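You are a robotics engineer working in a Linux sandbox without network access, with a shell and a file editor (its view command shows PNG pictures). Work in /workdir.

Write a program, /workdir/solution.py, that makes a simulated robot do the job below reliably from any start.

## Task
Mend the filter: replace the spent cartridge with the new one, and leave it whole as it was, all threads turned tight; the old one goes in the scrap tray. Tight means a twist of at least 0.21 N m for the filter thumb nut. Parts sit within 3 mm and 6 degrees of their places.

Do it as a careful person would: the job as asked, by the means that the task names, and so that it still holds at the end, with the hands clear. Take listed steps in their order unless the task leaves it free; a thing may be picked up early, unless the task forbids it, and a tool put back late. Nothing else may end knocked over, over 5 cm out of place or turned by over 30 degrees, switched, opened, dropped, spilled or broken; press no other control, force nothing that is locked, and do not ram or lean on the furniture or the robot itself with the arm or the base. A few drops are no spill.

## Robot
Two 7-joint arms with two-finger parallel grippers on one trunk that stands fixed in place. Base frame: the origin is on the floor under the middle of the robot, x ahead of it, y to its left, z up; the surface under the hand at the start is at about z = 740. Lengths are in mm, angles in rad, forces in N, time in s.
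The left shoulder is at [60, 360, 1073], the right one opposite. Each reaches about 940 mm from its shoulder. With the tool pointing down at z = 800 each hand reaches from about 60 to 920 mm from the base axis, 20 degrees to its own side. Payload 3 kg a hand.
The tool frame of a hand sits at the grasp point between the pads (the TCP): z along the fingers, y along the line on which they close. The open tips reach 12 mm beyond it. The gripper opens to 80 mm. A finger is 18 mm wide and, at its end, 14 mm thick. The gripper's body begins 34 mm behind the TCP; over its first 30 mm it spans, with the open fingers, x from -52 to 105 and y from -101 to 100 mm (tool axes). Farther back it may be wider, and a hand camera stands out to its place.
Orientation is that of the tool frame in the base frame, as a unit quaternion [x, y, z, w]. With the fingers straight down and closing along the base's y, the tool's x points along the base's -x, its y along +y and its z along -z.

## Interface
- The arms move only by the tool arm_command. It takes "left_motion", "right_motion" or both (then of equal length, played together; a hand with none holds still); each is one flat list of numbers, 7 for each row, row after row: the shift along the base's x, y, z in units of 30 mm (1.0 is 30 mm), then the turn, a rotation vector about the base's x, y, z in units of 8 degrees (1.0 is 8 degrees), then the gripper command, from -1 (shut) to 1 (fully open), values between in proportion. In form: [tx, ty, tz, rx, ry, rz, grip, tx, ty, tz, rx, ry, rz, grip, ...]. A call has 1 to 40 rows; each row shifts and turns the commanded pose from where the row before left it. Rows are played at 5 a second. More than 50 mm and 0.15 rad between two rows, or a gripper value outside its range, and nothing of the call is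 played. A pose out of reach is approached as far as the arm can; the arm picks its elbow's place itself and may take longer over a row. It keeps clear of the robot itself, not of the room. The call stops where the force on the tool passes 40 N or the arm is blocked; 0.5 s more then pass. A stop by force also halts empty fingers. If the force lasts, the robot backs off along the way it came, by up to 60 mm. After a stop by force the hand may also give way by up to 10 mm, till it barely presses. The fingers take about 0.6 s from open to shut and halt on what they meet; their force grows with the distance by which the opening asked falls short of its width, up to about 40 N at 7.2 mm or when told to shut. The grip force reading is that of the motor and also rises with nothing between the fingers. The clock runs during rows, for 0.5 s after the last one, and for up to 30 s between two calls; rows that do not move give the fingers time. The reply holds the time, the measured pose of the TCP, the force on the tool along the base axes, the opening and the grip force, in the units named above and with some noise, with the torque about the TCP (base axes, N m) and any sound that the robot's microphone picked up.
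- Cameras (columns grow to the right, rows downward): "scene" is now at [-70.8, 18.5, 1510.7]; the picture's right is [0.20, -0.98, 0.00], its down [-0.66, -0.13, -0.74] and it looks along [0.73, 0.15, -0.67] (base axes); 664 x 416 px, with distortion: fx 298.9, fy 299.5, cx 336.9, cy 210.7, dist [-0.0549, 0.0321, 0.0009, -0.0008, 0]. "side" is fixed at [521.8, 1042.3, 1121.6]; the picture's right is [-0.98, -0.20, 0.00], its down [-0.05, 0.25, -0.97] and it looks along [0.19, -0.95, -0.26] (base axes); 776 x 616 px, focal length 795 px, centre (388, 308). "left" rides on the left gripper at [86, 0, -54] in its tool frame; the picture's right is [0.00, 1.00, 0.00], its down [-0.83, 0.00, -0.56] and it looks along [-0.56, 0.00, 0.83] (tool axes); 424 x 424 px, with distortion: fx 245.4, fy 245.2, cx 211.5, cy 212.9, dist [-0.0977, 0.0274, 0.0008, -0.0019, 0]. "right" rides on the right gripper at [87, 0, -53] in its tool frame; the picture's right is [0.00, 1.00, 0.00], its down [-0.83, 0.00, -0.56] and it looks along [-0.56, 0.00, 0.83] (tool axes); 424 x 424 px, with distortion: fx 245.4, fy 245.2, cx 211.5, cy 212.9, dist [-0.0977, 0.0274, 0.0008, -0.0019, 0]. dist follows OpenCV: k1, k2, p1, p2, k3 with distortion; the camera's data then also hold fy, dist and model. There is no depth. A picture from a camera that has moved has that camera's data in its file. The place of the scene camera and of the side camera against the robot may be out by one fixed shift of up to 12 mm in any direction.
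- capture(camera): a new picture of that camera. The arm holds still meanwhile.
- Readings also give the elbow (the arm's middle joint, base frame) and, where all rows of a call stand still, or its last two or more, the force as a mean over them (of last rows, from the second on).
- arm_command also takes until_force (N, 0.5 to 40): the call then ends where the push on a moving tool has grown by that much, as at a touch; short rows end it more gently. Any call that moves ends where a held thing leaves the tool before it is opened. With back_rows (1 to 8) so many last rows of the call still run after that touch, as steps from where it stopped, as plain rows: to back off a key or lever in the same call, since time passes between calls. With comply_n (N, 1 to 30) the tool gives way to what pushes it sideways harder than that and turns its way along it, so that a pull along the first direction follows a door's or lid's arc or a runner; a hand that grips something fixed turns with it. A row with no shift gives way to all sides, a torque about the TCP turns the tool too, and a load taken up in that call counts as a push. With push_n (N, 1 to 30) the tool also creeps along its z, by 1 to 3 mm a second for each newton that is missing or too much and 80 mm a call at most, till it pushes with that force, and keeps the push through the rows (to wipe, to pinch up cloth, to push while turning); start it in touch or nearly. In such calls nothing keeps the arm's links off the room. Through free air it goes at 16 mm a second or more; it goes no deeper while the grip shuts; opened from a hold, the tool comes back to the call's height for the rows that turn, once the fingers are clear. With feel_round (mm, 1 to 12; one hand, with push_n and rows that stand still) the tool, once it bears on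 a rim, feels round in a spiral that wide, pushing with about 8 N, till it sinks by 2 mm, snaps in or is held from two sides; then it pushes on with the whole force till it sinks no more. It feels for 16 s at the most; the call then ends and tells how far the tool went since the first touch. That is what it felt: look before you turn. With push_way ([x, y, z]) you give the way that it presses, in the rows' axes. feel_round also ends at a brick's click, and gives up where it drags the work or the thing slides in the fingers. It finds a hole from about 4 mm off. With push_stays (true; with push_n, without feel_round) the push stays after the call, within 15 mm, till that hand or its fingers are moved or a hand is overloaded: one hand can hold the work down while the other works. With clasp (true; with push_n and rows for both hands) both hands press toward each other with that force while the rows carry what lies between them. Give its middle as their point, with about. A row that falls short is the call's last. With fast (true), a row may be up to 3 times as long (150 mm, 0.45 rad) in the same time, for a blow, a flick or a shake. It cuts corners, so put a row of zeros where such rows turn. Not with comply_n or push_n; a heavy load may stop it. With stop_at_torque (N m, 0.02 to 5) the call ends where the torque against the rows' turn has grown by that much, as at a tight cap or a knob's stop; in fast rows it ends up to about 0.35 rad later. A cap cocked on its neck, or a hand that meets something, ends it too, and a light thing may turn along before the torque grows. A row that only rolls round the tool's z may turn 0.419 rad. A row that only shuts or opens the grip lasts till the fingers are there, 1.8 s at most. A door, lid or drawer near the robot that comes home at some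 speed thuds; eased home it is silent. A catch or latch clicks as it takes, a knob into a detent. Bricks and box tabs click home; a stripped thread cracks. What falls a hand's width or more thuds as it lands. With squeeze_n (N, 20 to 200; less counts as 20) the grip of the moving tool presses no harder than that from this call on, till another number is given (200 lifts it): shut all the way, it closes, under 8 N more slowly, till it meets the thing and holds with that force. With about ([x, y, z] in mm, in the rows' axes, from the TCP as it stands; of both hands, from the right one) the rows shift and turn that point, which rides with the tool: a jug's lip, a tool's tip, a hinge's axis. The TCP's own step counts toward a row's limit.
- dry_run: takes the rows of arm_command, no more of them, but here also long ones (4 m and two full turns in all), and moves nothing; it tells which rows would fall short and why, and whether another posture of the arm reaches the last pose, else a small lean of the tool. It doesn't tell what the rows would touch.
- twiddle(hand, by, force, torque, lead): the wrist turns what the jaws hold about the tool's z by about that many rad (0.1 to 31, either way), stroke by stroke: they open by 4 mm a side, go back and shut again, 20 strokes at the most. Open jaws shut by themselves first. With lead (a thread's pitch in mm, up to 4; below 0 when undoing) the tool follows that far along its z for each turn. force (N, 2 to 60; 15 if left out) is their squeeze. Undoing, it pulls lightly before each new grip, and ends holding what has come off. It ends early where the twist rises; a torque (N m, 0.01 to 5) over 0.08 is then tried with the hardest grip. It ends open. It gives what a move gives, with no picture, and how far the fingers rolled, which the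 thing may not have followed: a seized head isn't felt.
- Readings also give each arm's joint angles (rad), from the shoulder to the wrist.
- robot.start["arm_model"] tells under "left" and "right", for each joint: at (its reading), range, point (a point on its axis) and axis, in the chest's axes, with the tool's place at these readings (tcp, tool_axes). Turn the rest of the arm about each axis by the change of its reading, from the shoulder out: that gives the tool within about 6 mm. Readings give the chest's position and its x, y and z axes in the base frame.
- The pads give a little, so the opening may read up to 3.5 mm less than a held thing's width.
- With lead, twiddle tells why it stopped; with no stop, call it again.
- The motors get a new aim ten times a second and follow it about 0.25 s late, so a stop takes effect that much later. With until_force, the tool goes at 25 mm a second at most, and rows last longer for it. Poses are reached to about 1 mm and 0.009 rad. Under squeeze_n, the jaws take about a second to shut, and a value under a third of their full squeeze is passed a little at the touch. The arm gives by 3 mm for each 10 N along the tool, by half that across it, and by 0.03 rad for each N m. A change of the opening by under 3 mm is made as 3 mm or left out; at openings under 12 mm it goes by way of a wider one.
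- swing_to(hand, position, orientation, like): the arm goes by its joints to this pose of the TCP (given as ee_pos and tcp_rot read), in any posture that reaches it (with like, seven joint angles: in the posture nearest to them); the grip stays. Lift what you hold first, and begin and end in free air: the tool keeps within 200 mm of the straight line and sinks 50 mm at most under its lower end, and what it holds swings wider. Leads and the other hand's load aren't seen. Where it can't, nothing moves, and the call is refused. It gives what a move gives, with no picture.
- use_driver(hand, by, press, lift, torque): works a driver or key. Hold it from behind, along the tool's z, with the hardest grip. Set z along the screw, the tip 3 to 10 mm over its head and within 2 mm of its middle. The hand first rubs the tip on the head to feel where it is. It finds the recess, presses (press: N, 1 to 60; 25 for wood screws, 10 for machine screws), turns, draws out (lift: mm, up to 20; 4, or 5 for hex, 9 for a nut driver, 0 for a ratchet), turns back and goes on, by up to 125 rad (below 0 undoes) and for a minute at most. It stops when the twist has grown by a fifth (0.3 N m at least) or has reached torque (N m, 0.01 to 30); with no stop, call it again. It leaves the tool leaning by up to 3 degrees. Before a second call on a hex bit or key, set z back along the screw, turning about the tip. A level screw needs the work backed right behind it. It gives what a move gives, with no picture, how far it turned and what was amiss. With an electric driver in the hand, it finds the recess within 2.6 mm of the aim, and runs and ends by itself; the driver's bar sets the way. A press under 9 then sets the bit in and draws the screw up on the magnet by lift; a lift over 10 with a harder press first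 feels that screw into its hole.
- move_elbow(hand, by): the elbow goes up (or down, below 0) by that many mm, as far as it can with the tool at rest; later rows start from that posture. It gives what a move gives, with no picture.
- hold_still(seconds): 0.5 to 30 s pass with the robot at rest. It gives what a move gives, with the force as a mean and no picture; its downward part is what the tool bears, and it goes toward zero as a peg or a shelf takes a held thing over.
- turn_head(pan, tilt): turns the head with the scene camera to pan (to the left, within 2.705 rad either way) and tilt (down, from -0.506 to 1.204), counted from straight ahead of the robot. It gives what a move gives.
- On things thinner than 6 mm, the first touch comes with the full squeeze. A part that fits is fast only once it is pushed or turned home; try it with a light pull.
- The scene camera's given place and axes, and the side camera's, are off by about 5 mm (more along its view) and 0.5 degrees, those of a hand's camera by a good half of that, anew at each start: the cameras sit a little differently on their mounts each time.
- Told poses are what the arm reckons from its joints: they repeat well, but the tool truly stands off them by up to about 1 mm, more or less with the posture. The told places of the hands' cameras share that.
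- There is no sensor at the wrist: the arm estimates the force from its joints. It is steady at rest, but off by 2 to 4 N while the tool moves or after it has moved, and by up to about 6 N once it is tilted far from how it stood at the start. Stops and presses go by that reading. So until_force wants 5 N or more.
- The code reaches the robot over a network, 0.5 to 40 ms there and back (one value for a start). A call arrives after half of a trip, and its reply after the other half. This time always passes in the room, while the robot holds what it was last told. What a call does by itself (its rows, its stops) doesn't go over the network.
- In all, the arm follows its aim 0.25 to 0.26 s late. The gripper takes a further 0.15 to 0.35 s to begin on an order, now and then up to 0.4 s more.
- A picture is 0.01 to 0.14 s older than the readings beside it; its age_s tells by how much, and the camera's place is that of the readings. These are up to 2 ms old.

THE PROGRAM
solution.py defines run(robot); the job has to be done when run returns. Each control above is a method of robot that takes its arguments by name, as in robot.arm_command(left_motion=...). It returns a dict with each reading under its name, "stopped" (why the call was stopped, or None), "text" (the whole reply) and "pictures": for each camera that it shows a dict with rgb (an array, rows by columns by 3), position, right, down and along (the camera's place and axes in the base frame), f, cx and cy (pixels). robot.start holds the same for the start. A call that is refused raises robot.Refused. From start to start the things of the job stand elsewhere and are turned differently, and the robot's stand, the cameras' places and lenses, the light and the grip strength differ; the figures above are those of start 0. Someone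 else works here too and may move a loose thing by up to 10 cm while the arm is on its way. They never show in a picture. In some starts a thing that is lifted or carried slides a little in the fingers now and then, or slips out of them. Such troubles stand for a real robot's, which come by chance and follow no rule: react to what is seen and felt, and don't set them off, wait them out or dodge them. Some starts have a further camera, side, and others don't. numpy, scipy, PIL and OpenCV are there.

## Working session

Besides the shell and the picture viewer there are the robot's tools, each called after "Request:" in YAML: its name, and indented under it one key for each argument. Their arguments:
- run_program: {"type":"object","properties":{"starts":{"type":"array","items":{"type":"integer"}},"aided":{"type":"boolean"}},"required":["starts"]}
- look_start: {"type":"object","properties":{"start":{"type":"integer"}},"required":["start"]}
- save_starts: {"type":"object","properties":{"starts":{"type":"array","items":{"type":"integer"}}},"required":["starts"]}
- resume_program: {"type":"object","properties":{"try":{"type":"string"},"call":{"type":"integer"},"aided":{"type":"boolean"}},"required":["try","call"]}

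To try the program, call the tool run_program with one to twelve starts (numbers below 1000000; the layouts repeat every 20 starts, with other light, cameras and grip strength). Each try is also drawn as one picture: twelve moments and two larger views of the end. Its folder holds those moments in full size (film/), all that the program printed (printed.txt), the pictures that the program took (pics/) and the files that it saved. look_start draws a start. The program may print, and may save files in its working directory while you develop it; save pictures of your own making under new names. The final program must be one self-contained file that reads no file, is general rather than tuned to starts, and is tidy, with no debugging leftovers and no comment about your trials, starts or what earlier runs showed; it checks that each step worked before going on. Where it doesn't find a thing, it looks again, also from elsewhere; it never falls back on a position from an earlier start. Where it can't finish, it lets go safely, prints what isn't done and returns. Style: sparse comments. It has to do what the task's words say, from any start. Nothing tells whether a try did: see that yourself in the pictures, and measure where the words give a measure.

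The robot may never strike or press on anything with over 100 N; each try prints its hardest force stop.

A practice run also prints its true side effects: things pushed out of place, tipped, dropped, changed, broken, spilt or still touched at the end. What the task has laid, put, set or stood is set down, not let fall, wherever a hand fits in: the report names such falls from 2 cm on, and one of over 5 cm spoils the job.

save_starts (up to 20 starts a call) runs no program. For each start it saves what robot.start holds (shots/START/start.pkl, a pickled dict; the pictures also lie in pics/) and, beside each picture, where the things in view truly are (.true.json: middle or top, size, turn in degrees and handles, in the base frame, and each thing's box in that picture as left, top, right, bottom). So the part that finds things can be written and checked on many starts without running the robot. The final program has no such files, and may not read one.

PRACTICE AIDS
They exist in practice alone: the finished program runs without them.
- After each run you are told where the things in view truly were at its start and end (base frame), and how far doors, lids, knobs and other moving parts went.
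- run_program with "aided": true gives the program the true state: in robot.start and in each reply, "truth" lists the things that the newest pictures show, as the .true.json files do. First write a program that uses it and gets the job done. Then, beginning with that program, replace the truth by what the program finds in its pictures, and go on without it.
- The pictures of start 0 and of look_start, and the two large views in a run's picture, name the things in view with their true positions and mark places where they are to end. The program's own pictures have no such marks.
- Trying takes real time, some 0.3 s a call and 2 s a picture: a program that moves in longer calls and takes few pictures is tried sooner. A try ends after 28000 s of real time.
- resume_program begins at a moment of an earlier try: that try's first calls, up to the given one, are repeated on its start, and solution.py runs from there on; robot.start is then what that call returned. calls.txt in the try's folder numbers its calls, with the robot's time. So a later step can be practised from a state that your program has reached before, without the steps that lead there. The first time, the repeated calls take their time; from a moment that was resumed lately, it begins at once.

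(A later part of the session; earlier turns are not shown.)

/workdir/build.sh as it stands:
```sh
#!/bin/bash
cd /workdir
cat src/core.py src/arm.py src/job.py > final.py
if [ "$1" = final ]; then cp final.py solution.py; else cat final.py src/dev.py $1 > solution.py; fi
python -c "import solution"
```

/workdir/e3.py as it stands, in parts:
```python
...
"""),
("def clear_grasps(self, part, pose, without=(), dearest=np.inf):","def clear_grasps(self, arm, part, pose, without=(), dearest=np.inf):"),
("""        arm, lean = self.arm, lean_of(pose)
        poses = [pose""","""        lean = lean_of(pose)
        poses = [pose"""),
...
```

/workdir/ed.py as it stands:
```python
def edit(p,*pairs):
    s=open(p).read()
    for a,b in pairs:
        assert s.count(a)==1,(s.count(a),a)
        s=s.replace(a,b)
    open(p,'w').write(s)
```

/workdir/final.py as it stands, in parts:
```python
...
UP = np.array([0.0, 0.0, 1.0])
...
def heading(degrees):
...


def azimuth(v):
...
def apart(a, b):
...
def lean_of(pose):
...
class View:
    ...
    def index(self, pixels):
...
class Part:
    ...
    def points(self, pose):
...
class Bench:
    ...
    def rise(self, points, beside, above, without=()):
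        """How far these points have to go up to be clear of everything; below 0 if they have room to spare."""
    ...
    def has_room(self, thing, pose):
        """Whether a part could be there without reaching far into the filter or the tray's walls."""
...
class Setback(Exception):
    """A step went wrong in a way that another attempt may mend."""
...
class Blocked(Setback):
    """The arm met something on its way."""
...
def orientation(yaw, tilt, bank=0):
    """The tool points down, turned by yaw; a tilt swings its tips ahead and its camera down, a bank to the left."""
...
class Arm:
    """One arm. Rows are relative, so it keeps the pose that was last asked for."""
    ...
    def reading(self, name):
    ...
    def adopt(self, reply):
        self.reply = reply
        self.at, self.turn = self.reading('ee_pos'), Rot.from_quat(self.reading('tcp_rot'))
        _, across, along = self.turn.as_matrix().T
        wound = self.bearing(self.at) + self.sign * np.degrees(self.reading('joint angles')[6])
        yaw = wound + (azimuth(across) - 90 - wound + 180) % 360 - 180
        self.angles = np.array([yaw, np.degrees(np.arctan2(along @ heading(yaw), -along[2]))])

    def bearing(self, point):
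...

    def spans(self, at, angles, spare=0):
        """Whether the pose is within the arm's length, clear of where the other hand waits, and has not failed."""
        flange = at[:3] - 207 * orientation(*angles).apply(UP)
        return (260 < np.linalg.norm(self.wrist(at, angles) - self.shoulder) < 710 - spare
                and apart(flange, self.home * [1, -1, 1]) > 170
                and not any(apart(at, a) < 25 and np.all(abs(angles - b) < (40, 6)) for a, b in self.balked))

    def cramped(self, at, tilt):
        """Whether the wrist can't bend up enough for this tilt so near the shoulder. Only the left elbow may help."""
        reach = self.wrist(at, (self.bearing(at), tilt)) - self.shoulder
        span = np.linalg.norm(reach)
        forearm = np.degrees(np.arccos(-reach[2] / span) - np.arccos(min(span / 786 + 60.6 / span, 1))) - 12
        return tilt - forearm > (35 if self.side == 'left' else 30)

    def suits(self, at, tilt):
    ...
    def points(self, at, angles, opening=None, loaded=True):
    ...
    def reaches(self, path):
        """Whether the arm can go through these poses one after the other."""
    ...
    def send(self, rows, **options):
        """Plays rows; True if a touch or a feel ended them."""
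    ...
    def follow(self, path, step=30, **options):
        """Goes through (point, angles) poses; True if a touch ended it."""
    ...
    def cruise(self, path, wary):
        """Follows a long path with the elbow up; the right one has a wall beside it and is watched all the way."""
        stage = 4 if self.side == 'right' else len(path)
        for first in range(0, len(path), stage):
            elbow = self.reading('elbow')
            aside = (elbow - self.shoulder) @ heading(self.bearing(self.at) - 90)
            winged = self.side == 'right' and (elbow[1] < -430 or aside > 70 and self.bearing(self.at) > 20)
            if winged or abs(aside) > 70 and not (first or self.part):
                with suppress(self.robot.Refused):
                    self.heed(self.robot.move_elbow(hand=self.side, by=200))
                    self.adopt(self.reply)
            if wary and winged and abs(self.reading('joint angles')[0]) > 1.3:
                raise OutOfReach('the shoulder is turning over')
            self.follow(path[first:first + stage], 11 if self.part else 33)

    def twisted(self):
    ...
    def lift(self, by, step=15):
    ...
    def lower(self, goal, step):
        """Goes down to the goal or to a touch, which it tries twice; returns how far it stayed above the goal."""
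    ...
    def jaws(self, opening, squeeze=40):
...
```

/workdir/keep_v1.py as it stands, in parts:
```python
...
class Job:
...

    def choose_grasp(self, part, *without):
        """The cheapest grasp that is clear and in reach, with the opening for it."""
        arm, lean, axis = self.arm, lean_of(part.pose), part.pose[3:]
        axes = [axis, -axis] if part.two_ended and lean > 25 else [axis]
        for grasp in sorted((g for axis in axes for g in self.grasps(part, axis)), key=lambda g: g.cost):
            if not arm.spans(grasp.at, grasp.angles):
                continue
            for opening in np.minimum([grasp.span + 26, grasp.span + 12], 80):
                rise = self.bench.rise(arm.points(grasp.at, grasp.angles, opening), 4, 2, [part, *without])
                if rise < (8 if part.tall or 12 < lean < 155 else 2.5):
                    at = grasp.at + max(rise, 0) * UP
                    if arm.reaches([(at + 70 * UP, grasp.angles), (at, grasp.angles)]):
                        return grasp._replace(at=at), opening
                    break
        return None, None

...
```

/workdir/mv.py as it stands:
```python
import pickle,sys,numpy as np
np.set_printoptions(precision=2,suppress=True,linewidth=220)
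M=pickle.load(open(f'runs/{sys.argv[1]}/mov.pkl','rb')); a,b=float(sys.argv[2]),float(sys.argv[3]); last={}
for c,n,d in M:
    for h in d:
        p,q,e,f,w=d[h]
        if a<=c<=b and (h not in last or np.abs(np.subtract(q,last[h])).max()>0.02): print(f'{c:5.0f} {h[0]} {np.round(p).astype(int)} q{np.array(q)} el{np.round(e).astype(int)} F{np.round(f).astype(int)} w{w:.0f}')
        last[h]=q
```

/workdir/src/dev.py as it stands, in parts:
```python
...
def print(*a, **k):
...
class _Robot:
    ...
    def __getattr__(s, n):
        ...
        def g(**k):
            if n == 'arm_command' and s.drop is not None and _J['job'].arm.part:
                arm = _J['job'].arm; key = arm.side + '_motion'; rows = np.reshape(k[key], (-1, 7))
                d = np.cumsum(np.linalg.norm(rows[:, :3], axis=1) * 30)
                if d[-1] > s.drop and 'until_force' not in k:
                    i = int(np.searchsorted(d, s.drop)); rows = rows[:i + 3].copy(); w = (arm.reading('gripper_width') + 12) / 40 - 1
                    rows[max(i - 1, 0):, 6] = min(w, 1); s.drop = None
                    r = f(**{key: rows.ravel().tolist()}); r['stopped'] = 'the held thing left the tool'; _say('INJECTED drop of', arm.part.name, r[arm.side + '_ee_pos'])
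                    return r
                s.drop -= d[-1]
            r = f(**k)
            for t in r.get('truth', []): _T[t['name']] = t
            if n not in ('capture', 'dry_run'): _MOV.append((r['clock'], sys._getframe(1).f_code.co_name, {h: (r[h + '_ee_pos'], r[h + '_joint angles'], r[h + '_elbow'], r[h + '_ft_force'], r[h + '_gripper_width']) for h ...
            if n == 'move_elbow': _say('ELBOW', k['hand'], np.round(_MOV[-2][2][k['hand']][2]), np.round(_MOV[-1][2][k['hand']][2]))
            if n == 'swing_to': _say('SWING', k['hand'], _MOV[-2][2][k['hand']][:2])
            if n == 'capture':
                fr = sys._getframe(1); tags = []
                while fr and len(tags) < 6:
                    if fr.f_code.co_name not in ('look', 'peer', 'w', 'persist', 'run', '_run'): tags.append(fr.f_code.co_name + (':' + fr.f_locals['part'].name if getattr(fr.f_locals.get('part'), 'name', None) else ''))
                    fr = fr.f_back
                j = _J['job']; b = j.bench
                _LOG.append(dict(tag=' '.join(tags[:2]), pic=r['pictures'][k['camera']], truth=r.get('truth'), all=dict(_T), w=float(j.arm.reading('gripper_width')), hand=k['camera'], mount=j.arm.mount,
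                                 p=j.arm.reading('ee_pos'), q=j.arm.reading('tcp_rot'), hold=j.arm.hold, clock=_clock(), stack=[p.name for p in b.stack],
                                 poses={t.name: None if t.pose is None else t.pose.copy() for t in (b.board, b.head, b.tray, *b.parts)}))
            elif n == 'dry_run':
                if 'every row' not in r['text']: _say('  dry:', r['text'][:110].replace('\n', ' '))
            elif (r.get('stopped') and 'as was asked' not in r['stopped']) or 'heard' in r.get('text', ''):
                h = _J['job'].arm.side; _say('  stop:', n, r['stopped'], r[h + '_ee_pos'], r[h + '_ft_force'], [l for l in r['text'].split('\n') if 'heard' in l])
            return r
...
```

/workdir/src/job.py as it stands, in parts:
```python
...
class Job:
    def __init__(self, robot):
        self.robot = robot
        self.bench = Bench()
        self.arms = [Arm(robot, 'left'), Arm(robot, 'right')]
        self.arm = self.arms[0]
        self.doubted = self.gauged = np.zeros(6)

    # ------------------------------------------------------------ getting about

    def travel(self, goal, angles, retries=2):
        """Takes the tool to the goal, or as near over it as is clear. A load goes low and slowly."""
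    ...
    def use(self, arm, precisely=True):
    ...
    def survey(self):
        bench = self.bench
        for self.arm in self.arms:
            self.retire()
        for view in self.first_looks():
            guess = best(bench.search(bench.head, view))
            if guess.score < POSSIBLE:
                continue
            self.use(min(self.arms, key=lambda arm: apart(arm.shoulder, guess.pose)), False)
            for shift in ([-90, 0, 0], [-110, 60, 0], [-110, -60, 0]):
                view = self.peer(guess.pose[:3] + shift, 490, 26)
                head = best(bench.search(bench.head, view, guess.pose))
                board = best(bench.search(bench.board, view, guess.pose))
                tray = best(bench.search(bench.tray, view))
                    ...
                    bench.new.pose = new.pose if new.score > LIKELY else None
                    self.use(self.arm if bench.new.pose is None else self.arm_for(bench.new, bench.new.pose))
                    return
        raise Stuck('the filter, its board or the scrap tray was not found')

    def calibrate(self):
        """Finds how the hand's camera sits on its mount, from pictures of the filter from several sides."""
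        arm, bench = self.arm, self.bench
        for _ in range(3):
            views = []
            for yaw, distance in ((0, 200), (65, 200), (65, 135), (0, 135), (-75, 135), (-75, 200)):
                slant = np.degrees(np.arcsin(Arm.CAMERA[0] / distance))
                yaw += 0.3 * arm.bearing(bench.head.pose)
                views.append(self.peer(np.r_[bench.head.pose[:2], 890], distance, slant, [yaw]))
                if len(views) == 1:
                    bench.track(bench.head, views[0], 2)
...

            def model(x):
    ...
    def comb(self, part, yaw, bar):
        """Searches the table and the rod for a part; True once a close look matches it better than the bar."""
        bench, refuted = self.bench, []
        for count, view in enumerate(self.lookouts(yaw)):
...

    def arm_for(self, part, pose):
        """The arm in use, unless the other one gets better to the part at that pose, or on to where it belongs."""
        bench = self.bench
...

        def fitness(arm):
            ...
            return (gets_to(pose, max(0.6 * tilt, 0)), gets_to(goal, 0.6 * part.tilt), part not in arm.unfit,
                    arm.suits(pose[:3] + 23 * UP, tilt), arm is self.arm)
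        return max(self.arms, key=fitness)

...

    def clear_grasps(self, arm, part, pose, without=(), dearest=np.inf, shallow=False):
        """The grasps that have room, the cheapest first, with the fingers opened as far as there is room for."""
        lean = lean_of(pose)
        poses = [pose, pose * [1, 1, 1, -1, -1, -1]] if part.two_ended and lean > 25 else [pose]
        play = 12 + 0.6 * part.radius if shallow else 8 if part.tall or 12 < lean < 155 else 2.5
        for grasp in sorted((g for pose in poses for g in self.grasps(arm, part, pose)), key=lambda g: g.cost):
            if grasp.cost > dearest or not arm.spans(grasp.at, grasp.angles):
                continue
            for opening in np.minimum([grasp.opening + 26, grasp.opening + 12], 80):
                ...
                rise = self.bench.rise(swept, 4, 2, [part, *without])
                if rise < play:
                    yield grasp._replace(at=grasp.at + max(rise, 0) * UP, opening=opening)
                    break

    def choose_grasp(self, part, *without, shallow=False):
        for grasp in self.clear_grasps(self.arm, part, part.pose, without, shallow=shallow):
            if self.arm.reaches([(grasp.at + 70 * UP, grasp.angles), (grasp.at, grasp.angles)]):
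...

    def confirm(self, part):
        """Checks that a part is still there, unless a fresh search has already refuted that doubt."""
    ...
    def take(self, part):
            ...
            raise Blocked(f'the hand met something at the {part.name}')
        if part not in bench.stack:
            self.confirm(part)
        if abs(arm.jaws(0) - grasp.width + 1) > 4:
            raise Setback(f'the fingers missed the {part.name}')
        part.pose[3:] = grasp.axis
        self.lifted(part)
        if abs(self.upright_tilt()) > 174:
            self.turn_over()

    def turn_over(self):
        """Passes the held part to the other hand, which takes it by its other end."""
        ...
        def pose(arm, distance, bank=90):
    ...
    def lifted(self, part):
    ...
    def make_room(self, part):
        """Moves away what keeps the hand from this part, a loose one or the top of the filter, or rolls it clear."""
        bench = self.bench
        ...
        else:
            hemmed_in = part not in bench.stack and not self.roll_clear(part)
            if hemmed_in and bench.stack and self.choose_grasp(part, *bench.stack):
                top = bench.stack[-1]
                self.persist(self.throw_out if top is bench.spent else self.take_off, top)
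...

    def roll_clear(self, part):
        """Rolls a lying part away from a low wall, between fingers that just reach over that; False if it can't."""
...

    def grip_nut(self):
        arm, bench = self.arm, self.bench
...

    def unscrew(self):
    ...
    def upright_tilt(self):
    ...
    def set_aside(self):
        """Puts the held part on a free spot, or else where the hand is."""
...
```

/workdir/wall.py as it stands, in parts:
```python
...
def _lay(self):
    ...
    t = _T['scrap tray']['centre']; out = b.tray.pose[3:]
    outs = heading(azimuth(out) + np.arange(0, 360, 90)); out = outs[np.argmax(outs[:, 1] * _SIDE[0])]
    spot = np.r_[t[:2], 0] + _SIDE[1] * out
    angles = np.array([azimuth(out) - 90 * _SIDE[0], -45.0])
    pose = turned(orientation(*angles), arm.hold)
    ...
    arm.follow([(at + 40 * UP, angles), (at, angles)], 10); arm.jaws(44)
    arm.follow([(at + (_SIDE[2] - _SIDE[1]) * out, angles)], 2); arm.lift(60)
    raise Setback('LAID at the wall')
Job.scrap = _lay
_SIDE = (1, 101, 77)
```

```bash
cd /workdir && for s in 4 18; do echo == $s; grep -B3 -A26 "LAID" runs/038_start$s/dev.txt | cut -c1-170 | grep -v height_on; done
```

```text
== 4
[   356] examine_rod #22 True spent cartridge [638.3 124.  828.5] lean 0 az 0 err [-1.7 -1.   0.5] true tilt 0 head [638.3 124. ]
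[   356] choose_grasp   left [638.3 124.  856.4] [-15.  45.] open 68
[   381] lower   above 11.5 z 773.3 F [ 1.4 -0.4 -1.2]
Setback: LAID at the wall
[   406] examine #25 False spent cartridge: none
[   408] examine #26 False spent cartridge: none
[   418] examine_rod #29 False spent cartridge: none head [638.6 123.8]
[   457] weigh   0.70 lean 90
[   457] examine #35 True spent cartridge [590.1 534.2 761. ] lean 90 az -1 err [ 0.1 -0.8  0. ] true tilt 90
[   457] choose_grasp   left [613.6 534.  761. ] [ -0.7 -45. ] open 68
[   464] placing   [594.7 288.3 816.8] [ 0. 35.]
[   480] lower   above 16.6 z 817.4 F [-2.5  0.2  1.6]
[   487] ELBOW left [ -24.  219. 1356.] [  -2.  272. 1381.]
[   494] ELBOW left [ 199.  418. 1363.] [ 195.  391. 1369.]
[   498] weigh   0.80 lean 0
[   498] examine #41 True spent cartridge [574.4 285.8 790.5] lean 0 az 0 err [-1.6 -1.2  0.5] true tilt 0
[   502] SWING left ([329.9, 339.9, 1149.8], [2.351, 1.169, -2.594, 2.609, 0.508, 1.635, -0.524])
[   520] weigh   0.82 lean 0
[   520] examine #44 True new cartridge [642.8 -73.8 786.5] lean 0 az 0 err [-2.2 -0.8  0.5] true tilt 0
[   523] choose_grasp   left [642.8 -73.8 810. ] [-30.  45.] open 68
[   539] SWING left ([578.7, 49.9, 1036.8], [1.719, 0.162, -1.145, 2.438, 0.173, -0.131, 0.065])
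[   546] check_hold   [17.  0. 17.] 45.1 true [15.7  0.3 17.7]
[   550] check_hold   [17.  0. 17.] 45.1 true [15.5  1.1 18. ]
[   564] lower   above 11.4 z 852.0 F [-3.2 -0.3  1.9]
[   567] ELBOW left [ 221.  188. 1299.] [ 235.  225. 1314.]
[   578] examine_rod #53 True new cartridge [638.3 123.8 828.5] lean 0 az 0 err [-1.7 -0.2  0.5] true tilt 0 head [638.3 123.8]
== 18
[   368] examine_rod #27 True spent cartridge [653.5   4.  828.5] lean 0 az 0 err [ 0.5 -0.   0.5] true tilt 0 head [653.5   4. ]
[   368] choose_grasp   left [653.5   4.  856.4] [-15.  45.] open 68
[   400] lower   above 7.9 z 769.9 F [ 2.3  1.2 -1.1]
Setback: LAID at the wall
[   430] examine_rod #32 False spent cartridge: none head [653.6   4. ]
[   458] ELBOW left [-133.  462. 1316.] [-139.  437. 1320.]
[   514] calibrate right [ 1.8  0.6 -4.9] [-0.26, 0.01, 0.11] filter head [653.4   5.2 749. ] lean 90 az 92 err [  0.4   1.2 -79. ] true tilt 0
[   523] examine_rod #49 False spent cartridge: none head [653.5   5.3]
[   535] ELBOW right [ -79. -446. 1356.] [ -79. -446. 1356.]
[   537] ELBOW right [-129. -439. 1327.] [-128. -439. 1329.]
[   539] ELBOW right [-140. -436. 1319.] [-140. -436. 1320.]
[   542] ELBOW right [-114. -463. 1330.] [-119. -437. 1335.]
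[   544] ELBOW right [ -83. -453. 1351.] [ -85. -428. 1357.]
[   571] weigh   0.52 lean 90
[   571] examine #55 True spent cartridge [525.4 248.6 770. ] lean 90 az 6 err [ -23.6 -355.4   10. ] true tilt 90
[   571] choose_grasp   left [500.8 246.1 773. ] [5.8 0. ] open 54
Setback: the fingers missed the spent cartridge
[   593] weigh   0.50 lean 90
[   593] examine #60 True spent cartridge [525.  248.7 770. ] lean 90 az 6 err [ -24.  -355.3   10. ] true tilt 90
[   593] choose_grasp   left [500.4 246.1 770. ] [-13.9   0. ] open 78
Setback: the spent cartridge has moved
[   615] weigh   0.49 lean 90
[   615] examine #65 True spent cartridge [525.2 248.9 770. ] lean 90 az 6 err [ -23.8 -355.1   10. ] true tilt 90
[   615] choose_grasp   left [500.6 246.5 770. ] [-14.4   0. ] open 78
Setback: the fingers missed the spent cartridge
[   639] weigh   0.46 lean 90
```

```bash
cd /workdir && python - <<'E'
from ed import edit
import re
s=open('src/job.py').read()
a=s.index('    def roll_clear'); b=s.index('    def grip_nut')
s=s[:a]+s[b:]
open('src/job.py','w').write(s)
edit('src/arm.py',
("""    def spans(self, at, angles, spare=0):
        \"\"\"Whether the pose is within the arm's length, clear of where the other hand waits, and has not failed.\"\"\"
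        flange = at[:3] - 207 * orientation(*angles).apply(UP)
        return (260 < np.linalg.norm(self.wrist(at, angles) - self.shoulder) < 710 - spare
                and apart(flange, self.home * [1, -1, 1]) > 170
""","""    def elbow(self, wrist):
        \"\"\"Where the raised elbow is when the wrist is there.\"\"\"
        reach, upper, fore = wrist - self.shoulder, 327, 393
        span = np.linalg.norm(reach)
        bend = np.arccos(np.clip((span ** 2 + upper ** 2 - fore ** 2) / (2 * span * upper), -1, 1))
        slope = np.arcsin(reach[2] / span) + bend
        return self.shoulder + upper * (np.cos(slope) * heading(azimuth(reach)) + np.sin(slope) * UP)

    def spans(self, at, angles, spare=0):
        \"\"\"Whether the pose is in reach, spares the waiting hand and the wall at the elbow, and has not failed.\"\"\"
        flange, wrist = at[:3] - 207 * orientation(*angles).apply(UP), self.wrist(at, angles)
        return (260 < np.linalg.norm(wrist - self.shoulder) < 710 - spare
                and apart(flange, self.home * [1, -1, 1]) > 170 and np.any(self.elbow(wrist)[:2] > (60, -410))
"""),
("""        reach = self.wrist(at, (self.bearing(at), tilt)) - self.shoulder
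        span = np.linalg.norm(reach)
        forearm = np.degrees(np.arccos(-reach[2] / span) - np.arccos(min(span / 786 + 60.6 / span, 1))) - 12
        return tilt - forearm > (35 if self.side == 'left' else 30)
""","""        wrist = self.wrist(at, (self.bearing(at), tilt))
        forearm = wrist - self.elbow(wrist)
        slant = np.degrees(np.arctan2(forearm @ heading(self.bearing(at)), -forearm[2]))
        return tilt - slant > (23 if self.side == 'left' else 18)
"""))
edit('src/job.py',
("""        self.doubted = self.gauged = np.zeros(6)
""","""        self.doubted = self.gauged = np.zeros(6)
        self.empty_grips = []
"""),
("bench, refuted = self.bench, []","bench, refuted = self.bench, [pose for sought, pose in self.empty_grips if sought is part]"),
("""        \"\"\"The grasps that have room, the cheapest first, with the fingers opened as far as there is room for.\"\"\"
""","""        \"\"\"The grasps that have room, the cheapest first. A shallow one takes a lying part above its middle.\"\"\"
"""),
("""            if grasp.cost > dearest or not arm.spans(grasp.at, grasp.angles):
""","""            if grasp.cost > dearest or shallow and grasp.angles[1] or not arm.spans(grasp.at, grasp.angles):
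"""),
("""                    yield grasp._replace(at=grasp.at + max(rise, 0) * UP, opening=opening)
""","""                    chord = np.sqrt(grasp.width ** 2 - 4 * max(rise - 12, 0) ** 2)
                    yield grasp._replace(at=grasp.at + max(rise, 0) * UP, opening=opening, width=chord)
"""),
("""        arm, bench = self.arm, self.bench
        if part is bench.nut and part in bench.stack:
            return self.unscrew()
        grasp = self.choose_grasp(part)
        if grasp is None:
            return self.make_room(part)
        arm.opening = grasp.opening
""","""        if part is self.bench.nut and part in self.bench.stack:
            return self.unscrew()
        grasp = self.choose_grasp(part)
        if grasp is None:
            return self.make_room(part)
        self.seize(part, grasp)
        if abs(self.upright_tilt()) > 174:
            self.turn_over()

    def seize(self, part, grasp):
        arm = self.arm
        arm.opening = grasp.opening
"""),
("""        if part not in bench.stack:
            self.confirm(part)
        if abs(arm.jaws(0) - grasp.width + 1) > 4:
            raise Setback(f'the fingers missed the {part.name}')
        part.pose[3:] = grasp.axis
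        self.lifted(part)
        if abs(self.upright_tilt()) > 174:
            self.turn_over()
""","""        if part not in self.bench.stack:
            self.confirm(part)
        width = arm.jaws(0)
        if width < 8 and part not in self.bench.stack:
            self.empty_grips.append((part, part.pose))
            part.pose = None
        if abs(width - grasp.width + 1) > 4:
            raise Setback(f'the fingers missed the {part.name}')
        part.pose[3:] = grasp.axis
        self.lifted(part)
"""),
("""a loose one or the top of the filter, or rolls it clear.""","""a loose one or the top of the filter, or lifts it clear."""),
("""            hemmed_in = part not in bench.stack and not self.roll_clear(part)
            if hemmed_in and bench.stack and self.choose_grasp(part, *bench.stack):
""","""            grasp = part.tall and 80 < lean_of(part.pose) < 100 and self.choose_grasp(part, shallow=True)
            if grasp:
                self.seize(part, grasp)
                self.set_aside()
            elif bench.stack and part not in bench.stack and self.choose_grasp(part, *bench.stack):
"""))
E
python - <<'E'
import re
s=open('/workdir/wall.py').read()
s=s.replace("angles)], 2); arm.lift(60)","angles)], 1); arm.send([[0]*6]*5); arm.jaws(60); arm.lift(60, 5)").replace("(1, 101, 77)","(-1, 101, 80)")
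open('/workdir/wall.py','w').write(s)
E
./build.sh wall.py; awk 'length>120' final.py; grep -n "^POSSIBLE\|LIKELY =" src/core.py; python - <<'E'
import pickle,numpy as np,sys
sys.path.insert(0,'/workdir')
import final as F
class R: start={f'{s}_{k}':v for s in('left','right') for k,v in (('ee_pos',[400,0,1000]),('tcp_rot',[0,1,0,0]),('joint angles',[0]*7))}
a=F.Arm(R,'right')
print(a.elbow(a.wrist(np.array([356,-127,1097.]),(0,0))), a.spans(a.home,(0,0)))
def old(self,at,tilt):
    reach = self.wrist(at, (self.bearing(at), tilt)) - self.shoulder; span=np.linalg.norm(reach)
    return tilt-(np.degrees(np.arccos(-reach[2] / span) - np.arccos(min(span / 786 + 60.6 / span, 1))) - 12)>30
r=np.random.default_rng(0); n=0
for i in range(2000):
    at=r.uniform([250,-500,760],[800,300,1000]); t=r.uniform(-45,55); n+=old(a,at,t)!=a.cramped(at,t)
print(n)
E
grep -n "lower   above\|INJ" runs/038_start18/dev.txt | head -3; grep -n "twiddle\|t=3[56]" runs/038_start18/calls.txt | head -3; awk '$0 ~ /36[0-9]\./' runs/038_start18/calls.txt | head -5
```

```text
319:POSSIBLE, LIKELY, SURE = 0.35, 0.47, 0.6
[ -15.2102181  -419.20263789 1385.67790258] True
0
13:[   272] lower   above 16.0 z 754.6 F [-1.4  1.3  0.5]
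15:[   295] lower   above 8.6 z 900.6 F [-0.4  0.3  0.5]
19:[   320] lower   above 16.2 z 825.1 F [-0.5 -0.4 -0.5]
31:31 107.8 s twiddle
32:32 183.1 s twiddle
33:33 228.4 s twiddle
109 362.2 s arm_command
110 362.3 s capture
111 366.1 s arm_command
112 366.1 s capture
113 368.2 s arm_command
```

```bash
cd /workdir && python - <<'E'
s=open('/workdir/wall.py').read()
s=s.replace("outs[:, 1] * _SIDE[0]","outs[:, 0]").replace("azimuth(out) - 90 * _SIDE[0]","azimuth(out) + 90").replace("(-1, 101, 80)","(1, 101, 81)")
open('/workdir/wall.py','w').write(s)
E
./build.sh wall.py
```

```text
(no output)
```

Request:
run_program:
  starts: [2,14]
  aided: true

```text
start 2: the program ran to its end; ended at 957 s after 412 calls; force stops 0; side effects: none; picture: runs/039_start2/film.png
truly, at the start (base frame, mm): filter head middle [622.0, 20.0, 828.0], turned -98.0 degrees; new cartridge middle [596.0, -178.0, 786.0], turned -169.0 degrees; pressure plate middle [622.0, 20.0, 874.0], turned -98.0 degrees; filter bowl middle [622.0, 20.0, 840.0], turned -98.0 degrees; filter thumb nut middle [622.0, 20.0, 896.0], turned -98.0 degrees; spent cartridge middle [622.0, 20.0, 828.0], turned -98.0 degrees; scrap top [590.0, 231.0, 753.0], turned -91.0 degrees; scrap tray middle [590.0, 231.0, 764.0], turned -91.0 degrees; filter parts board middle [627.0, 30.0, 744.0], turned -91.0 degrees
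truly, at the end (base frame, mm): filter head middle [621.0, 21.0, 828.0], turned -99.0 degrees; new cartridge middle [623.0, 20.0, 828.0], turned -151.0 degrees; pressure plate middle [622.0, 20.0, 874.0], turned -96.0 degrees; filter bowl middle [622.0, 20.0, 840.0], turned -113.0 degrees; filter thumb nut middle [621.0, 21.0, 896.0], turned -112.0 degrees; spent cartridge middle [575.0, 224.0, 790.0], turned -104.0 degrees; scrap top [590.0, 231.0, 753.0], turned -91.0 degrees
Setback: the bowl slipped out
Setback: the right arm fell short
The filter has its new cartridge and is tight; the spent one is in the scrap tray.
cpu 52 pics 91

start 14: the program ran to its end; ended at 1044 s after 394 calls; force stops 0; side effects: none; picture: runs/039_start14/film.png
truly, at the start (base frame, mm): filter head middle [606.0, -15.0, 828.0], turned -82.0 degrees; new cartridge middle [601.0, -238.0, 786.0], turned -61.0 degrees; pressure plate middle [606.0, -15.0, 874.0], turned -82.0 degrees; filter bowl middle [606.0, -15.0, 840.0], turned -82.0 degrees; filter thumb nut middle [606.0, -15.0, 896.0], turned -82.0 degrees; spent cartridge middle [606.0, -15.0, 828.0], turned -82.0 degrees; scrap top [604.0, 203.0, 753.0], turned -90.0 degrees; scrap tray middle [604.0, 203.0, 764.0], turned -90.0 degrees; label middle [558.0, 635.0, 815.0], turned -90.0 degrees
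truly, at the end (base frame, mm): filter head middle [606.0, -15.0, 828.0], turned -82.0 degrees; new cartridge middle [607.0, -16.0, 828.0], turned -46.0 degrees; pressure plate middle [607.0, -15.0, 874.0], turned -80.0 degrees; filter bowl middle [607.0, -16.0, 840.0], turned -81.0 degrees; filter thumb nut middle [606.0, -15.0, 896.0], turned -62.0 degrees; spent cartridge middle [601.0, 199.0, 774.0], turned -90.0 degrees; scrap top [597.0, 201.0, 753.0], turned -88.0 degrees
Setback: LAID at the wall
Setback: stopped in row 1 (left hand): the held thing left the tool; the commanded pose is now the measured one
Setback: the fingers missed the spent cartridge
Setback: stopped in row 1 (left hand): the held thing left the tool; the commanded pose is now the measured one
Setback: stopped in row 1 (left hand): the held thing left the tool; the commanded pose is now the measured one
The filter has its new cartridge and is tight; the spent one is in the scrap tray.
cpu 103 pics 100
```

```bash
cd /workdir && for s in 2 14; do echo == $s; grep -B3 -A26 "LAID" runs/039_start$s/dev.txt | cut -c1-170 | grep -v height_on; done
```

```text
== 2
== 14
[   354] examine_rod #22 True spent cartridge [605.7 -14.9 828.5] lean 0 az 0 err [-0.3  0.1  0.5] true tilt 0 head [605.7 -14.9]
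[   354] choose_grasp   left [605.7 -14.9 856.4] [-15.  45.] open 68
[   382] lower   above 9.2 z 770.9 F [ 2.7 -0.7 -0.4]
Setback: LAID at the wall
[   417] weigh   0.61 lean 90
[   417] examine #26 True spent cartridge [689.5 206.7 770. ] lean 90 az 89 err [-0.5  4.7  1. ] true tilt 90
[   417] choose_grasp   left none
[   417] choose_grasp   left none
[   417] choose_grasp   left none
[   417] choose_grasp   left [689.5 214.2 793. ] [89.3  0. ] open 68
[   438]   stop: arm_command stopped in row 1 (left hand): the held thing left the tool; the commanded pose is now the measured one [692.2, 213.9, 801.4] [-1.0, 1.2, 3.4]
Setback: stopped in row 1 (left hand): the held thing left the tool; the commanded pose is now the measured one
[   443] ELBOW left [ 238.  208. 1300.] [ 256.  295. 1326.]
[   461] weigh   0.66 lean 90
[   461] examine #31 True spent cartridge [691.8 206.1 770. ] lean 90 az 89 err [-1.2  5.1  1. ] true tilt 90
[   461] choose_grasp   left none
[   461] choose_grasp   left none
[   461] choose_grasp   left none
[   461] choose_grasp   left [691.7 198.6 793. ] [-90.8   0. ] open 68
Setback: the fingers missed the spent cartridge
[   497] weigh   0.64 lean 90
[   497] examine #36 True spent cartridge [695.3 201.5 770. ] lean 90 az 89 err [-0.7  0.5  1. ] true tilt 90
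[   497] choose_grasp   left none
[   497] choose_grasp   left none
[   497] choose_grasp   left none
[   497] choose_grasp   left [695.1 194.  793. ] [-90.9   0. ] open 68
[   512]   stop: arm_command stopped in row 1 (left hand): the held thing left the tool; the commanded pose is now the measured one [697.2, 193.7, 802.1] [0.1, 0.2, -0.2]
Setback: stopped in row 1 (left hand): the held thing left the tool; the commanded pose is now the measured one
[   533] weigh   0.66 lean 90
[   533] examine #41 True spent cartridge [697.8 201.2 770. ] lean 90 az 89 err [-1.2  0.2  1. ] true tilt 90
```

```bash
cd /workdir && awk '/533\]/{f=1} f' runs/039_start14/dev.txt | cut -c1-170 | grep -v -E "height_on|weigh" | head -24; python mv.py 039_start14 417 440 | tail -7 | cut -c1-150; echo; grep -A45 "bowl slipped" runs/039_start2/dev.txt | cut -c1-190 | grep -v -E "height_on|weigh"
```

```text
[   533] examine #41 True spent cartridge [697.8 201.2 770. ] lean 90 az 89 err [-1.2  0.2  1. ] true tilt 90
[   533] choose_grasp   left none
[   533] choose_grasp   left none
[   533] choose_grasp   left none
[   533] choose_grasp   left [697.2 176.4 793. ] [88.7  0. ] open 68
[   533] ELBOW left [ 319.  396. 1269.] [ 309.  337. 1283.]
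[   552]   stop: arm_command stopped in row 1 (left hand): the held thing left the tool; the commanded pose is now the measured one [700.1, 176.4, 801.6] [-1.1, 0.8, 1.3]
Setback: stopped in row 1 (left hand): the held thing left the tool; the commanded pose is now the measured one
[   573] examine #46 True spent cartridge [704.4 200.1 770. ] lean 90 az 86 err [-0.6  0.1  1. ] true tilt 90
[   573] choose_grasp   left [706.2 224.8 773. ] [-94.1   0. ] open 54
[   579] placing   [625.6 199.  776.7] [-180.    -0.1]
[   597] lower   above 15.9 z 776.6 F [-0.1  0.4  0.3]
[   615] examine #52 True spent cartridge [594.9 198.9 774. ] lean 90 az -0 err [-6.1 -0.1  1. ] true tilt 90
[   627] examine #55 True new cartridge [ 601.3 -237.9  786.5] lean 0 az 0 err [0.3 0.1 0.5] true tilt 0
[   630] choose_grasp   left [ 601.3 -237.9  810. ] [-30.  45.] open 68
[   647] check_hold   [16.7  0.  16.6] 45.0 true [16.1 -0.7 16.8]
[   651] check_hold   [16.7  0.  16.6] 45.0 true [16.5 -0.9 16.3]
[   665] lower   above 11.7 z 851.7 F [ 0.  -0.7 -0.5]
[   668] ELBOW left [ 166.  127. 1275.] [ 167.  130. 1278.]
[   678] examine_rod #64 True new cartridge [605.9 -14.9 828.5] lean 0 az 0 err [-0.1  1.1  0.5] true tilt 0 head [605.9 -14.9]
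[   687] examine #67 True pressure plate [397.  -72.6 748. ] lean 0 az 0 err [-1.   0.4  0. ] true tilt 0
[   687] choose_grasp   left [397.  -72.6 760. ] [0. 0.] open 50
[   704] check_hold   [ 0.3 -0.  11.6] -0.1 true [-0.8  0.3 11.7]
[   714] lower   above 11.5 z 885.1 F [-0.1  1.  -1.4]
  417 l [689 240 840] q[ 0.39  0.6  -0.21  1.86  0.18  0.7  -1.5 ] el[ 294  283 1288] F[-1  2  0] w80
  435 l [689 214 837] q[ 0.91  0.79 -0.76  1.8   0.71  0.85  1.37] el[ 270  185 1252] F[-1  0 -1] w68
  438 l [689 214 793] q[ 0.86  0.87 -0.69  1.77  0.76  0.79  1.34] el[ 284  181 1229] F[0 1 0] w68

Setback: the bowl slipped out
[   323] calibrate right [ 0.9  0.5 -3. ] [-0.04, -0.01, 0.02] filter head [622.4  21.1 749. ] lean 90 az 82 err [  0.4   1.1 -79. ] true tilt 0
[   328] examine #23 False bowl: none
[   336] examine #25 True bowl [431.9 110.6 788.5] lean 0 az 0 err [ 0.9  0.6 -0.5] true tilt 0
[   350] examine_rod #28 True pressure plate [622.4  21.3 874. ] lean 0 az 0 err [-0.6  1.3  0. ] true tilt 0 head [622.4  21.3]
[   350] choose_grasp   right [622.4  21.3 886. ] [0. 0.] open 50
[   355] placing   [ 441.  -160.3  759.7] [0.  0.1]
[   371] lower   above 15.9 z 759.6 F [-0.5  0.3 -1.1]
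[   388] examine_rod #32 True spent cartridge [622.3  21.1 828.5] lean 0 az 0 err [-0.7  0.1  0.5] true tilt 0 head [622.3  21.1]
[   388] choose_grasp   right [622.3  21.1 856.4] [15. 45.] open 68
Setback: the right arm fell short
[   407] placing   [418.3 280.  807.9] [90. 35.]
[   428] lower   above 15.7 z 807.6 F [ 0.7 -0.5 -1.1]
[   432] ELBOW right [ 268. -188. 1257.] [ 212. -151. 1272.]
[   449] examine #36 True spent cartridge [418.5 266.2 777.5] lean 0 az 0 err [0.5 0.2 0.5] true tilt 0
[   449] choose_grasp   right [418.5 266.2 801. ] [120.  45.] open 68
[   451] ELBOW right [ 244. -199. 1289.] [ 220. -182. 1295.]
[   453] ELBOW right [ 273. -204. 1265.] [ 254. -189. 1273.]
[   461] placing   [588.6 231.1 816.8] [30. 35.]
[   463] ELBOW right [ 267. -186. 1257.] [ 249. -172. 1262.]
[   481] lower   above 16.2 z 817.0 F [ 0.  -1.3 -0.6]
[   485] ELBOW right [ 162.  -74. 1193.] [ 206. -106. 1218.]
[   504] examine #42 True spent cartridge [576.  225.2 790.5] lean 0 az 0 err [1.  1.2 0.5] true tilt 0
[   514] ELBOW right [  80. -472. 1379.] [  39. -417. 1394.]
[   517] ELBOW right [  -9. -459. 1376.] [ -33. -408. 1382.]
[   521] ELBOW left [-125.  486. 1310.] [-134.  457. 1317.]
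[   530] examine #45 True new cartridge [ 594.  -177.7  786.5] lean 0 az 0 err [-2.   0.3  0.5] true tilt 0
[   533] choose_grasp   left [ 594.  -177.7  812.8] [-30.  45.] open 68
[   551] check_hold   [18.8  0.  18.8] 45.1 true [19.2 -0.6 21.4]
[   554] check_hold   [18.8  0.  18.8] 45.1 true [17.6 -0.9 20.6]
[   560] lower   above 126.5 z 969.6 F [-0.3 -0.1  1.3]
[   560] check_hold   [18.8  0.  18.8] 45.1 true [17.9 -0.5 21.1]
[   575] lower   above 12.7 z 855.7 F [3.  0.6 1.2]
[   578] ELBOW left [ 181.  137. 1279.] [ 187.  146. 1285.]
[   589] examine_rod #55 True new cartridge [620.4  21.3 828.5] lean 0 az 0 err [-2.6  1.3  0.5] true tilt 0 head [620.4  21.3]
```

```bash
cd /workdir && python mv.py 039_start2 500 521 | cut -c1-150; grep -n "417\.\|416\.\|39[0-9]\.[0-9] s" runs/039_start14/calls.txt
```

```text
  500 r [572 223 954] q[ 1.08  0.77 -0.32  1.31  0.27  0.93 -0.13] el[ 214 -129 1245] F[ 0  0 -1] w80
  503 r [556 225 902] q[ 1.16  0.9  -0.42  1.23  0.34  1.02  0.36] el[ 209 -105 1212] F[-1  0  0] w80
  504 r [542 224 860] q[ 1.17  0.96 -0.44  1.21  0.41  1.05  0.7 ] el[ 210  -95 1191] F[ 1 -2  1] w80
  506 r [501 160 942] q[ 1.29  0.59 -0.5   1.64  0.33  0.99  0.67] el[ 164 -144 1294] F[-1  1 -2] w80
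  507 r [ 459   96 1026] q[ 1.42  0.26 -0.61  1.91  0.17  1.03  0.73] el[ 128 -224 1362] F[-1  1  0] w80
  508 r [ 415   34 1109] q[ 1.45 -0.1  -0.6   2.06 -0.06  1.16  0.88] el[ 110 -329 1394] F[-1  0 -2] w80
  513 r [ 430  -58 1117] q[ 1.41 -0.31 -0.66  2.21 -0.2   1.19  0.85] el[ 104 -403 1394] F[ 0 -1 -1] w80
  514 r [ 427 -144 1125] q[ 1.29 -0.53 -0.66  2.34 -0.33  1.25  0.82] el[  80 -472 1379] F[ 0 -1 -1] w80
  516 r [ 427 -143 1126] q[ 0.84 -0.42 -0.27  2.35 -0.12  1.21  0.64] el[  39 -417 1394] F[-1  0 -1] w80
  517 r [ 408 -222 1133] q[ 0.75 -0.61 -0.31  2.47 -0.18  1.27  0.55] el[  -9 -459 1376] F[ 0  0 -1] w80
  518 r [ 408 -222 1134] q[ 0.44 -0.58 -0.05  2.47 -0.03  1.25  0.4 ] el[ -33 -408 1382] F[0 0 0] w80
  519 r [ 374 -288 1142] q[ 0.38 -0.77 -0.12  2.57 -0.08  1.34  0.3 ] el[ -86 -428 1357] F[-1  0  0] w80
  521 r [ 330 -340 1150] q[ 0.31 -0.96 -0.17  2.64 -0.14  1.46  0.23] el[-139 -439 1320] F[ 0  0 -1] w80
122:122 392.8 s arm_command
123:123 394.3 s arm_command
124:124 395.4 s arm_command
125:125 398.4 s arm_command
126:126 399.5 s arm_command
132:132 417.4 s arm_command
133:133 417.4 s capture
```

```bash
cd /workdir && python - <<'E'
from ed import edit
edit('src/arm.py',
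("""        stage = 4 if self.side == 'right' else len(path)
        for first in range(0, len(path), stage):
            elbow = self.reading('elbow')
            aside = (elbow - self.shoulder) @ heading(self.bearing(self.at) - 90)
            winged = self.side == 'right' and (elbow[1] < -430 or aside > 70 and self.bearing(self.at) > 20)
            if winged or abs(aside) > 70 and not (first or self.part):
""","""        done = 0
        while done < len(path):
            elbow, bearing = self.reading('elbow'), self.bearing(self.at)
            aside = (elbow - self.shoulder) @ heading(bearing - 90)
            winged = self.side == 'right' and (aside > 20 and elbow[1] < -395 or aside > 70 and bearing > 20)
            if winged or abs(aside) > 70 and not (done or self.part):
"""),
("""            self.follow(path[first:first + stage], 11 if self.part else 33)
""","""            stage = len(path) if self.side == 'left' else 4 if elbow[1] > -340 else 2
            self.follow(path[done:done + stage], 11 if self.part else 33)
            done += stage
"""))
edit('src/job.py',
("""                    self.use(self.arm if bench.new.pose is None else self.arm_for(bench.new, bench.new.pose))
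""",""),
("""The arm in use, unless the other one gets better""","""The left arm, unless the right one gets better"""),
("arm.suits(pose[:3] + 23 * UP, tilt), arm is self.arm)","arm.suits(pose[:3] + 23 * UP, tilt), arm.side == 'left')"),
(""", dearest=np.inf, shallow=False):
        \"\"\"The grasps that have room, the cheapest first. A shallow one takes a lying part above its middle.\"\"\"
""",""", dearest=np.inf):
        \"\"\"The grasps that have room, the cheapest first, with the fingers opened as far as there is room for.\"\"\"
"""),
("""        play = 12 + 0.6 * part.radius if shallow else 8 if part.tall or 12 < lean < 155 else 2.5
""",""),
(" or shallow and grasp.angles[1] or not"," or not"),
("""                if rise < play:
                    chord = np.sqrt(grasp.width ** 2 - 4 * max(rise - 12, 0) ** 2)
                    yield grasp._replace(at=grasp.at + max(rise, 0) * UP, opening=opening, width=chord)
""","""                if rise < (8 if part.tall or 12 < lean < 155 else 2.5):
                    yield grasp._replace(at=grasp.at + max(rise, 0) * UP, opening=opening)
"""),
("""    def choose_grasp(self, part, *without, shallow=False):
        for grasp in self.clear_grasps(self.arm, part, part.pose, without, shallow=shallow):""",
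"""    def choose_grasp(self, part, *without):
        for grasp in self.clear_grasps(self.arm, part, part.pose, without):"""),
("""        self.seize(part, grasp)
        if abs(self.upright_tilt()) > 174:
            self.turn_over()

    def seize(self, part, grasp):
        arm = self.arm
        arm.opening = grasp.opening
        self.travel(grasp.at + max(part.height - 30, 45) * UP, grasp.angles)
        self.confirm(part)
        if arm.lower(grasp.at, 5) > 3:
            raise Blocked(f'the hand met something at the {part.name}')
        if part not in self.bench.stack:
            self.confirm(part)
        width = arm.jaws(0)
""","""        self.approach(part, grasp)
        self.grip(part, grasp)
        if abs(self.upright_tilt()) > 174:
            self.turn_over()

    def approach(self, part, grasp):
        self.arm.opening = grasp.opening
        self.travel(grasp.at + max(part.height - 30, 45) * UP, grasp.angles)
        self.confirm(part)
        if self.arm.lower(grasp.at, 5) > 3:
            raise Blocked(f'the hand met something at the {part.name}')
        if part not in self.bench.stack:
            self.confirm(part)

    def grip(self, part, grasp):
        width = self.arm.jaws(0)
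"""),
("""            grasp = part.tall and 80 < lean_of(part.pose) < 100 and self.choose_grasp(part, shallow=True)
            if grasp:
                self.seize(part, grasp)
                self.set_aside()
""","""            if part.tall and 80 < lean_of(part.pose) < 100 and self.ease_out(part):
                self.set_aside()
"""),
("""    def grip_nut(self):""","""    def ease_out(self, part):
        \"\"\"Takes a part that lies along a low wall: one finger reaches over the wall and rolls it clear first.\"\"\"
        arm, bench = self.arm, self.bench
        for distance, side in product((18, 26), (90, -90)):
            shift = distance * heading(azimuth(part.pose[3:]) + side)
            rolled = part.pose + np.r_[shift, 0, 0, 0]
            for grasp in self.clear_grasps(arm, part, rolled) if bench.has_room(part, rolled) else ():
                over = grasp._replace(at=np.r_[(grasp.at - shift)[:2], part.pose[2] + 12 + 0.55 * part.radius],
                                      opening=part.width + 12)
                path = [(over.at + shift, grasp.angles), (grasp.at, grasp.angles)]
                square = grasp.angles[1] == 0 and abs(heading(grasp.angles[0]) @ shift) < 1
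                if (square and bench.rise(arm.points(over.at, over.angles, over.opening), 4, 1, [part]) < 0.5
                        and arm.reaches(path)):
                    self.approach(part, over)
                    arm.follow(path, 3)
                    part.pose = rolled
                    self.grip(part, grasp)
                    return True
        return False

    def grip_nut(self):"""))
E
./build.sh; awk 'length>120' final.py
```

```text
(no output)
```

Request:
resume_program:
  try: "039_start14"
  call: 126
  aided: true

```text
start 14: the program ran to its end; ended at 400 s after 1 calls; force stops 0; side effects: none; picture: runs/040_start14/film.png
truly, at the start (base frame, mm): filter head middle [606.0, -15.0, 828.0], turned -82.0 degrees; new cartridge middle [601.0, -238.0, 786.0], turned -61.0 degrees; pressure plate middle [606.0, -15.0, 874.0], turned -82.0 degrees; filter bowl middle [606.0, -15.0, 840.0], turned -82.0 degrees; filter thumb nut middle [606.0, -15.0, 896.0], turned -82.0 degrees; spent cartridge middle [606.0, -15.0, 828.0], turned -82.0 degrees; scrap top [604.0, 203.0, 753.0], turned -90.0 degrees; scrap tray middle [604.0, 203.0, 764.0], turned -90.0 degrees; label middle [558.0, 635.0, 815.0], turned -90.0 degrees
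truly, at the end (base frame, mm): filter head middle [606.0, -15.0, 828.0], turned -82.0 degrees; new cartridge middle [601.0, -238.0, 786.0], turned -61.0 degrees; pressure plate middle [398.0, -73.0, 748.0], turned -81.0 degrees; filter bowl middle [431.0, 77.0, 789.0], turned -81.0 degrees; filter thumb nut middle [457.0, -149.0, 748.0], turned -15.0 degrees; spent cartridge middle [690.0, 202.0, 769.0], turned -1.0 degrees; scrap top [597.0, 201.0, 753.0], turned -88.0 degrees; scrap tray middle [597.0, 201.0, 764.0], turned -88.0 degrees; water filter leaflet middle [918.0, 206.0, 873.0], turned -87.0 degrees; filter parts board middle [642.0, 2.0, 744.0], turned -90.0 degrees; label feeder middle [601.0, 635.0, 777.0], turned -90.0 degrees
Traceback (most recent call last):
  File "solution.py", line 1778, in run
    try: _run(_Robot(robot))
         ~~~~^^^^^^^^^^^^^^^
  File "solution.py", line 1682, in run
    job.survey()
    ~~~~~~~~~~^^
  File "solution.py", line 975, in survey
    self.retire()
    ~~~~~~~~~~~^^
  File "solution.py", line 925, in retire
    self.travel(self.arm.home, np.zeros(2))
    ~~~~~~~~~~~^^^^^^^^^^^^^^^^^^^^^^^^^^^^
  File "solution.py", line 908, in travel
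    arm.cruise(list(zip(points, turns))[1:], retries > 0)
    ~~~~~~~~~~^^^^^^^^^^^^^^^^^^^^^^^^^^^^^^^^^^^^^^^^^^^
  File "solution.py", line 798, in cruise
    self.heed(self.robot.move_elbow(hand=self.side, by=200))
              ~~~~~~~~~~~~~~~~~~~~~^^^^^^^^^^^^^^^^^^^^^^^^
  File "solution.py", line 1728, in g
    if n == 'move_elbow': _say('ELBOW', k['hand'], np.round(_MOV[-2][2][k['hand']][2]), np.round(_MOV[-1][2][k['hand']][2]))
                                                            ~~~~^^^^
IndexError: list index out of range

cpu 0 pics 0
```

```bash
cd /workdir && sed -i "s/if n == 'move_elbow': _say/if n == 'move_elbow' and len(_MOV) > 1: _say/; s/if n == 'swing_to': _say/if n == 'swing_to' and len(_MOV) > 1: _say/" src/dev.py && ./build.sh
```

```text
(no output)
```

Request:
resume_program:
  try: "039_start14"
  call: 126
  aided: true

```text
start 14: the program ran to its end; ended at 1102 s after 305 calls; force stops 0; side effects: none; picture: runs/041_start14/film.png
truly, at the start (base frame, mm): filter head middle [606.0, -15.0, 828.0], turned -82.0 degrees; new cartridge middle [601.0, -238.0, 786.0], turned -61.0 degrees; pressure plate middle [606.0, -15.0, 874.0], turned -82.0 degrees; filter bowl middle [606.0, -15.0, 840.0], turned -82.0 degrees; filter thumb nut middle [606.0, -15.0, 896.0], turned -82.0 degrees; spent cartridge middle [606.0, -15.0, 828.0], turned -82.0 degrees; scrap top [604.0, 203.0, 753.0], turned -90.0 degrees; scrap tray middle [604.0, 203.0, 764.0], turned -90.0 degrees; label middle [558.0, 635.0, 815.0], turned -90.0 degrees
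truly, at the end (base frame, mm): filter head middle [606.0, -15.0, 828.0], turned -82.0 degrees; new cartridge middle [601.0, -238.0, 786.0], turned -61.0 degrees; pressure plate middle [398.0, -73.0, 748.0], turned -81.0 degrees; filter bowl middle [431.0, 77.0, 789.0], turned -81.0 degrees; filter thumb nut middle [457.0, -149.0, 748.0], turned -15.0 degrees; spent cartridge middle [415.0, 185.0, 760.0], turned -165.0 degrees; scrap top [506.0, 206.0, 752.0], turned 105.0 degrees
Setback: the spent cartridge has moved
Setback: there was no room to take the spent cartridge
Setback: there was no room to take the spent cartridge
Setback: there was no room to take the spent cartridge
Setback: there was no room to take the spent cartridge
Setback: there was no room to take the spent cartridge
Setback: there was no room to take the spent cartridge
Setback: there was no room to take the spent cartridge
Setback: there was no room to take the spent cartridge
Setback: there was no room to take the spent cartridge
Setback: there was no room to take the spent cartridge
Setback: there was no room to take the spent cartridge
Stopped, because there was no room to take the spent cartridge. Not done: put the spent cartridge in the scrap tray; fit the new cartridge; fit the pressure plate; fit the bowl; screw the thumb nut tight; see that the spent cartridge is still in the tray
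cpu 313 pics 85
```

```bash
cd /workdir && grep -m1 -B2 -A22 "examine .*spent" runs/041_start14/dev.txt | cut -c1-170 | grep -v -E "height_on|weigh"
```

```text
[   589] examine #46 False spent cartridge: none
[   594] ELBOW right [ -81. -400. 1365.] [ -81. -400. 1365.]
[   596] ELBOW right [-128. -411. 1335.] [-127. -411. 1336.]
[   598] ELBOW right [-142. -417. 1323.] [-142. -417. 1323.]
[   600] ELBOW right [-106. -411. 1349.] [-107. -411. 1349.]
[   602] ELBOW right [ -68. -403. 1371.] [ -68. -403. 1370.]
[   615] ELBOW right [ -48. -402. 1378.] [ -47. -402. 1379.]
[   617] ELBOW right [ -88. -410. 1360.] [ -88. -410. 1360.]
[   619] ELBOW right [-126. -416. 1335.] [-126. -416. 1336.]
[   633] examine #50 True spent cartridge [689.2 206.1 770. ] lean 90 az 89 err [-0.8  4.1  1. ] true tilt 90
[   633] choose_grasp   left none
[   633] choose_grasp   left none
[   633] choose_grasp   left none
Setback: the spent cartridge has moved
[   678] examine #55 True spent cartridge [690.8 205.9 770. ] lean 90 az 89 err [0.8 3.9 1. ] true tilt 90
[   678] choose_grasp   left none
[   678] choose_grasp   left none
[   678] choose_grasp   left none
[   678] ELBOW left [ 270.  188. 1255.] [ 300.  281. 1280.]
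[   705] placing   None None
[   705] placing   [432.4 175.4 761.2] [-75.   -0.1]
```

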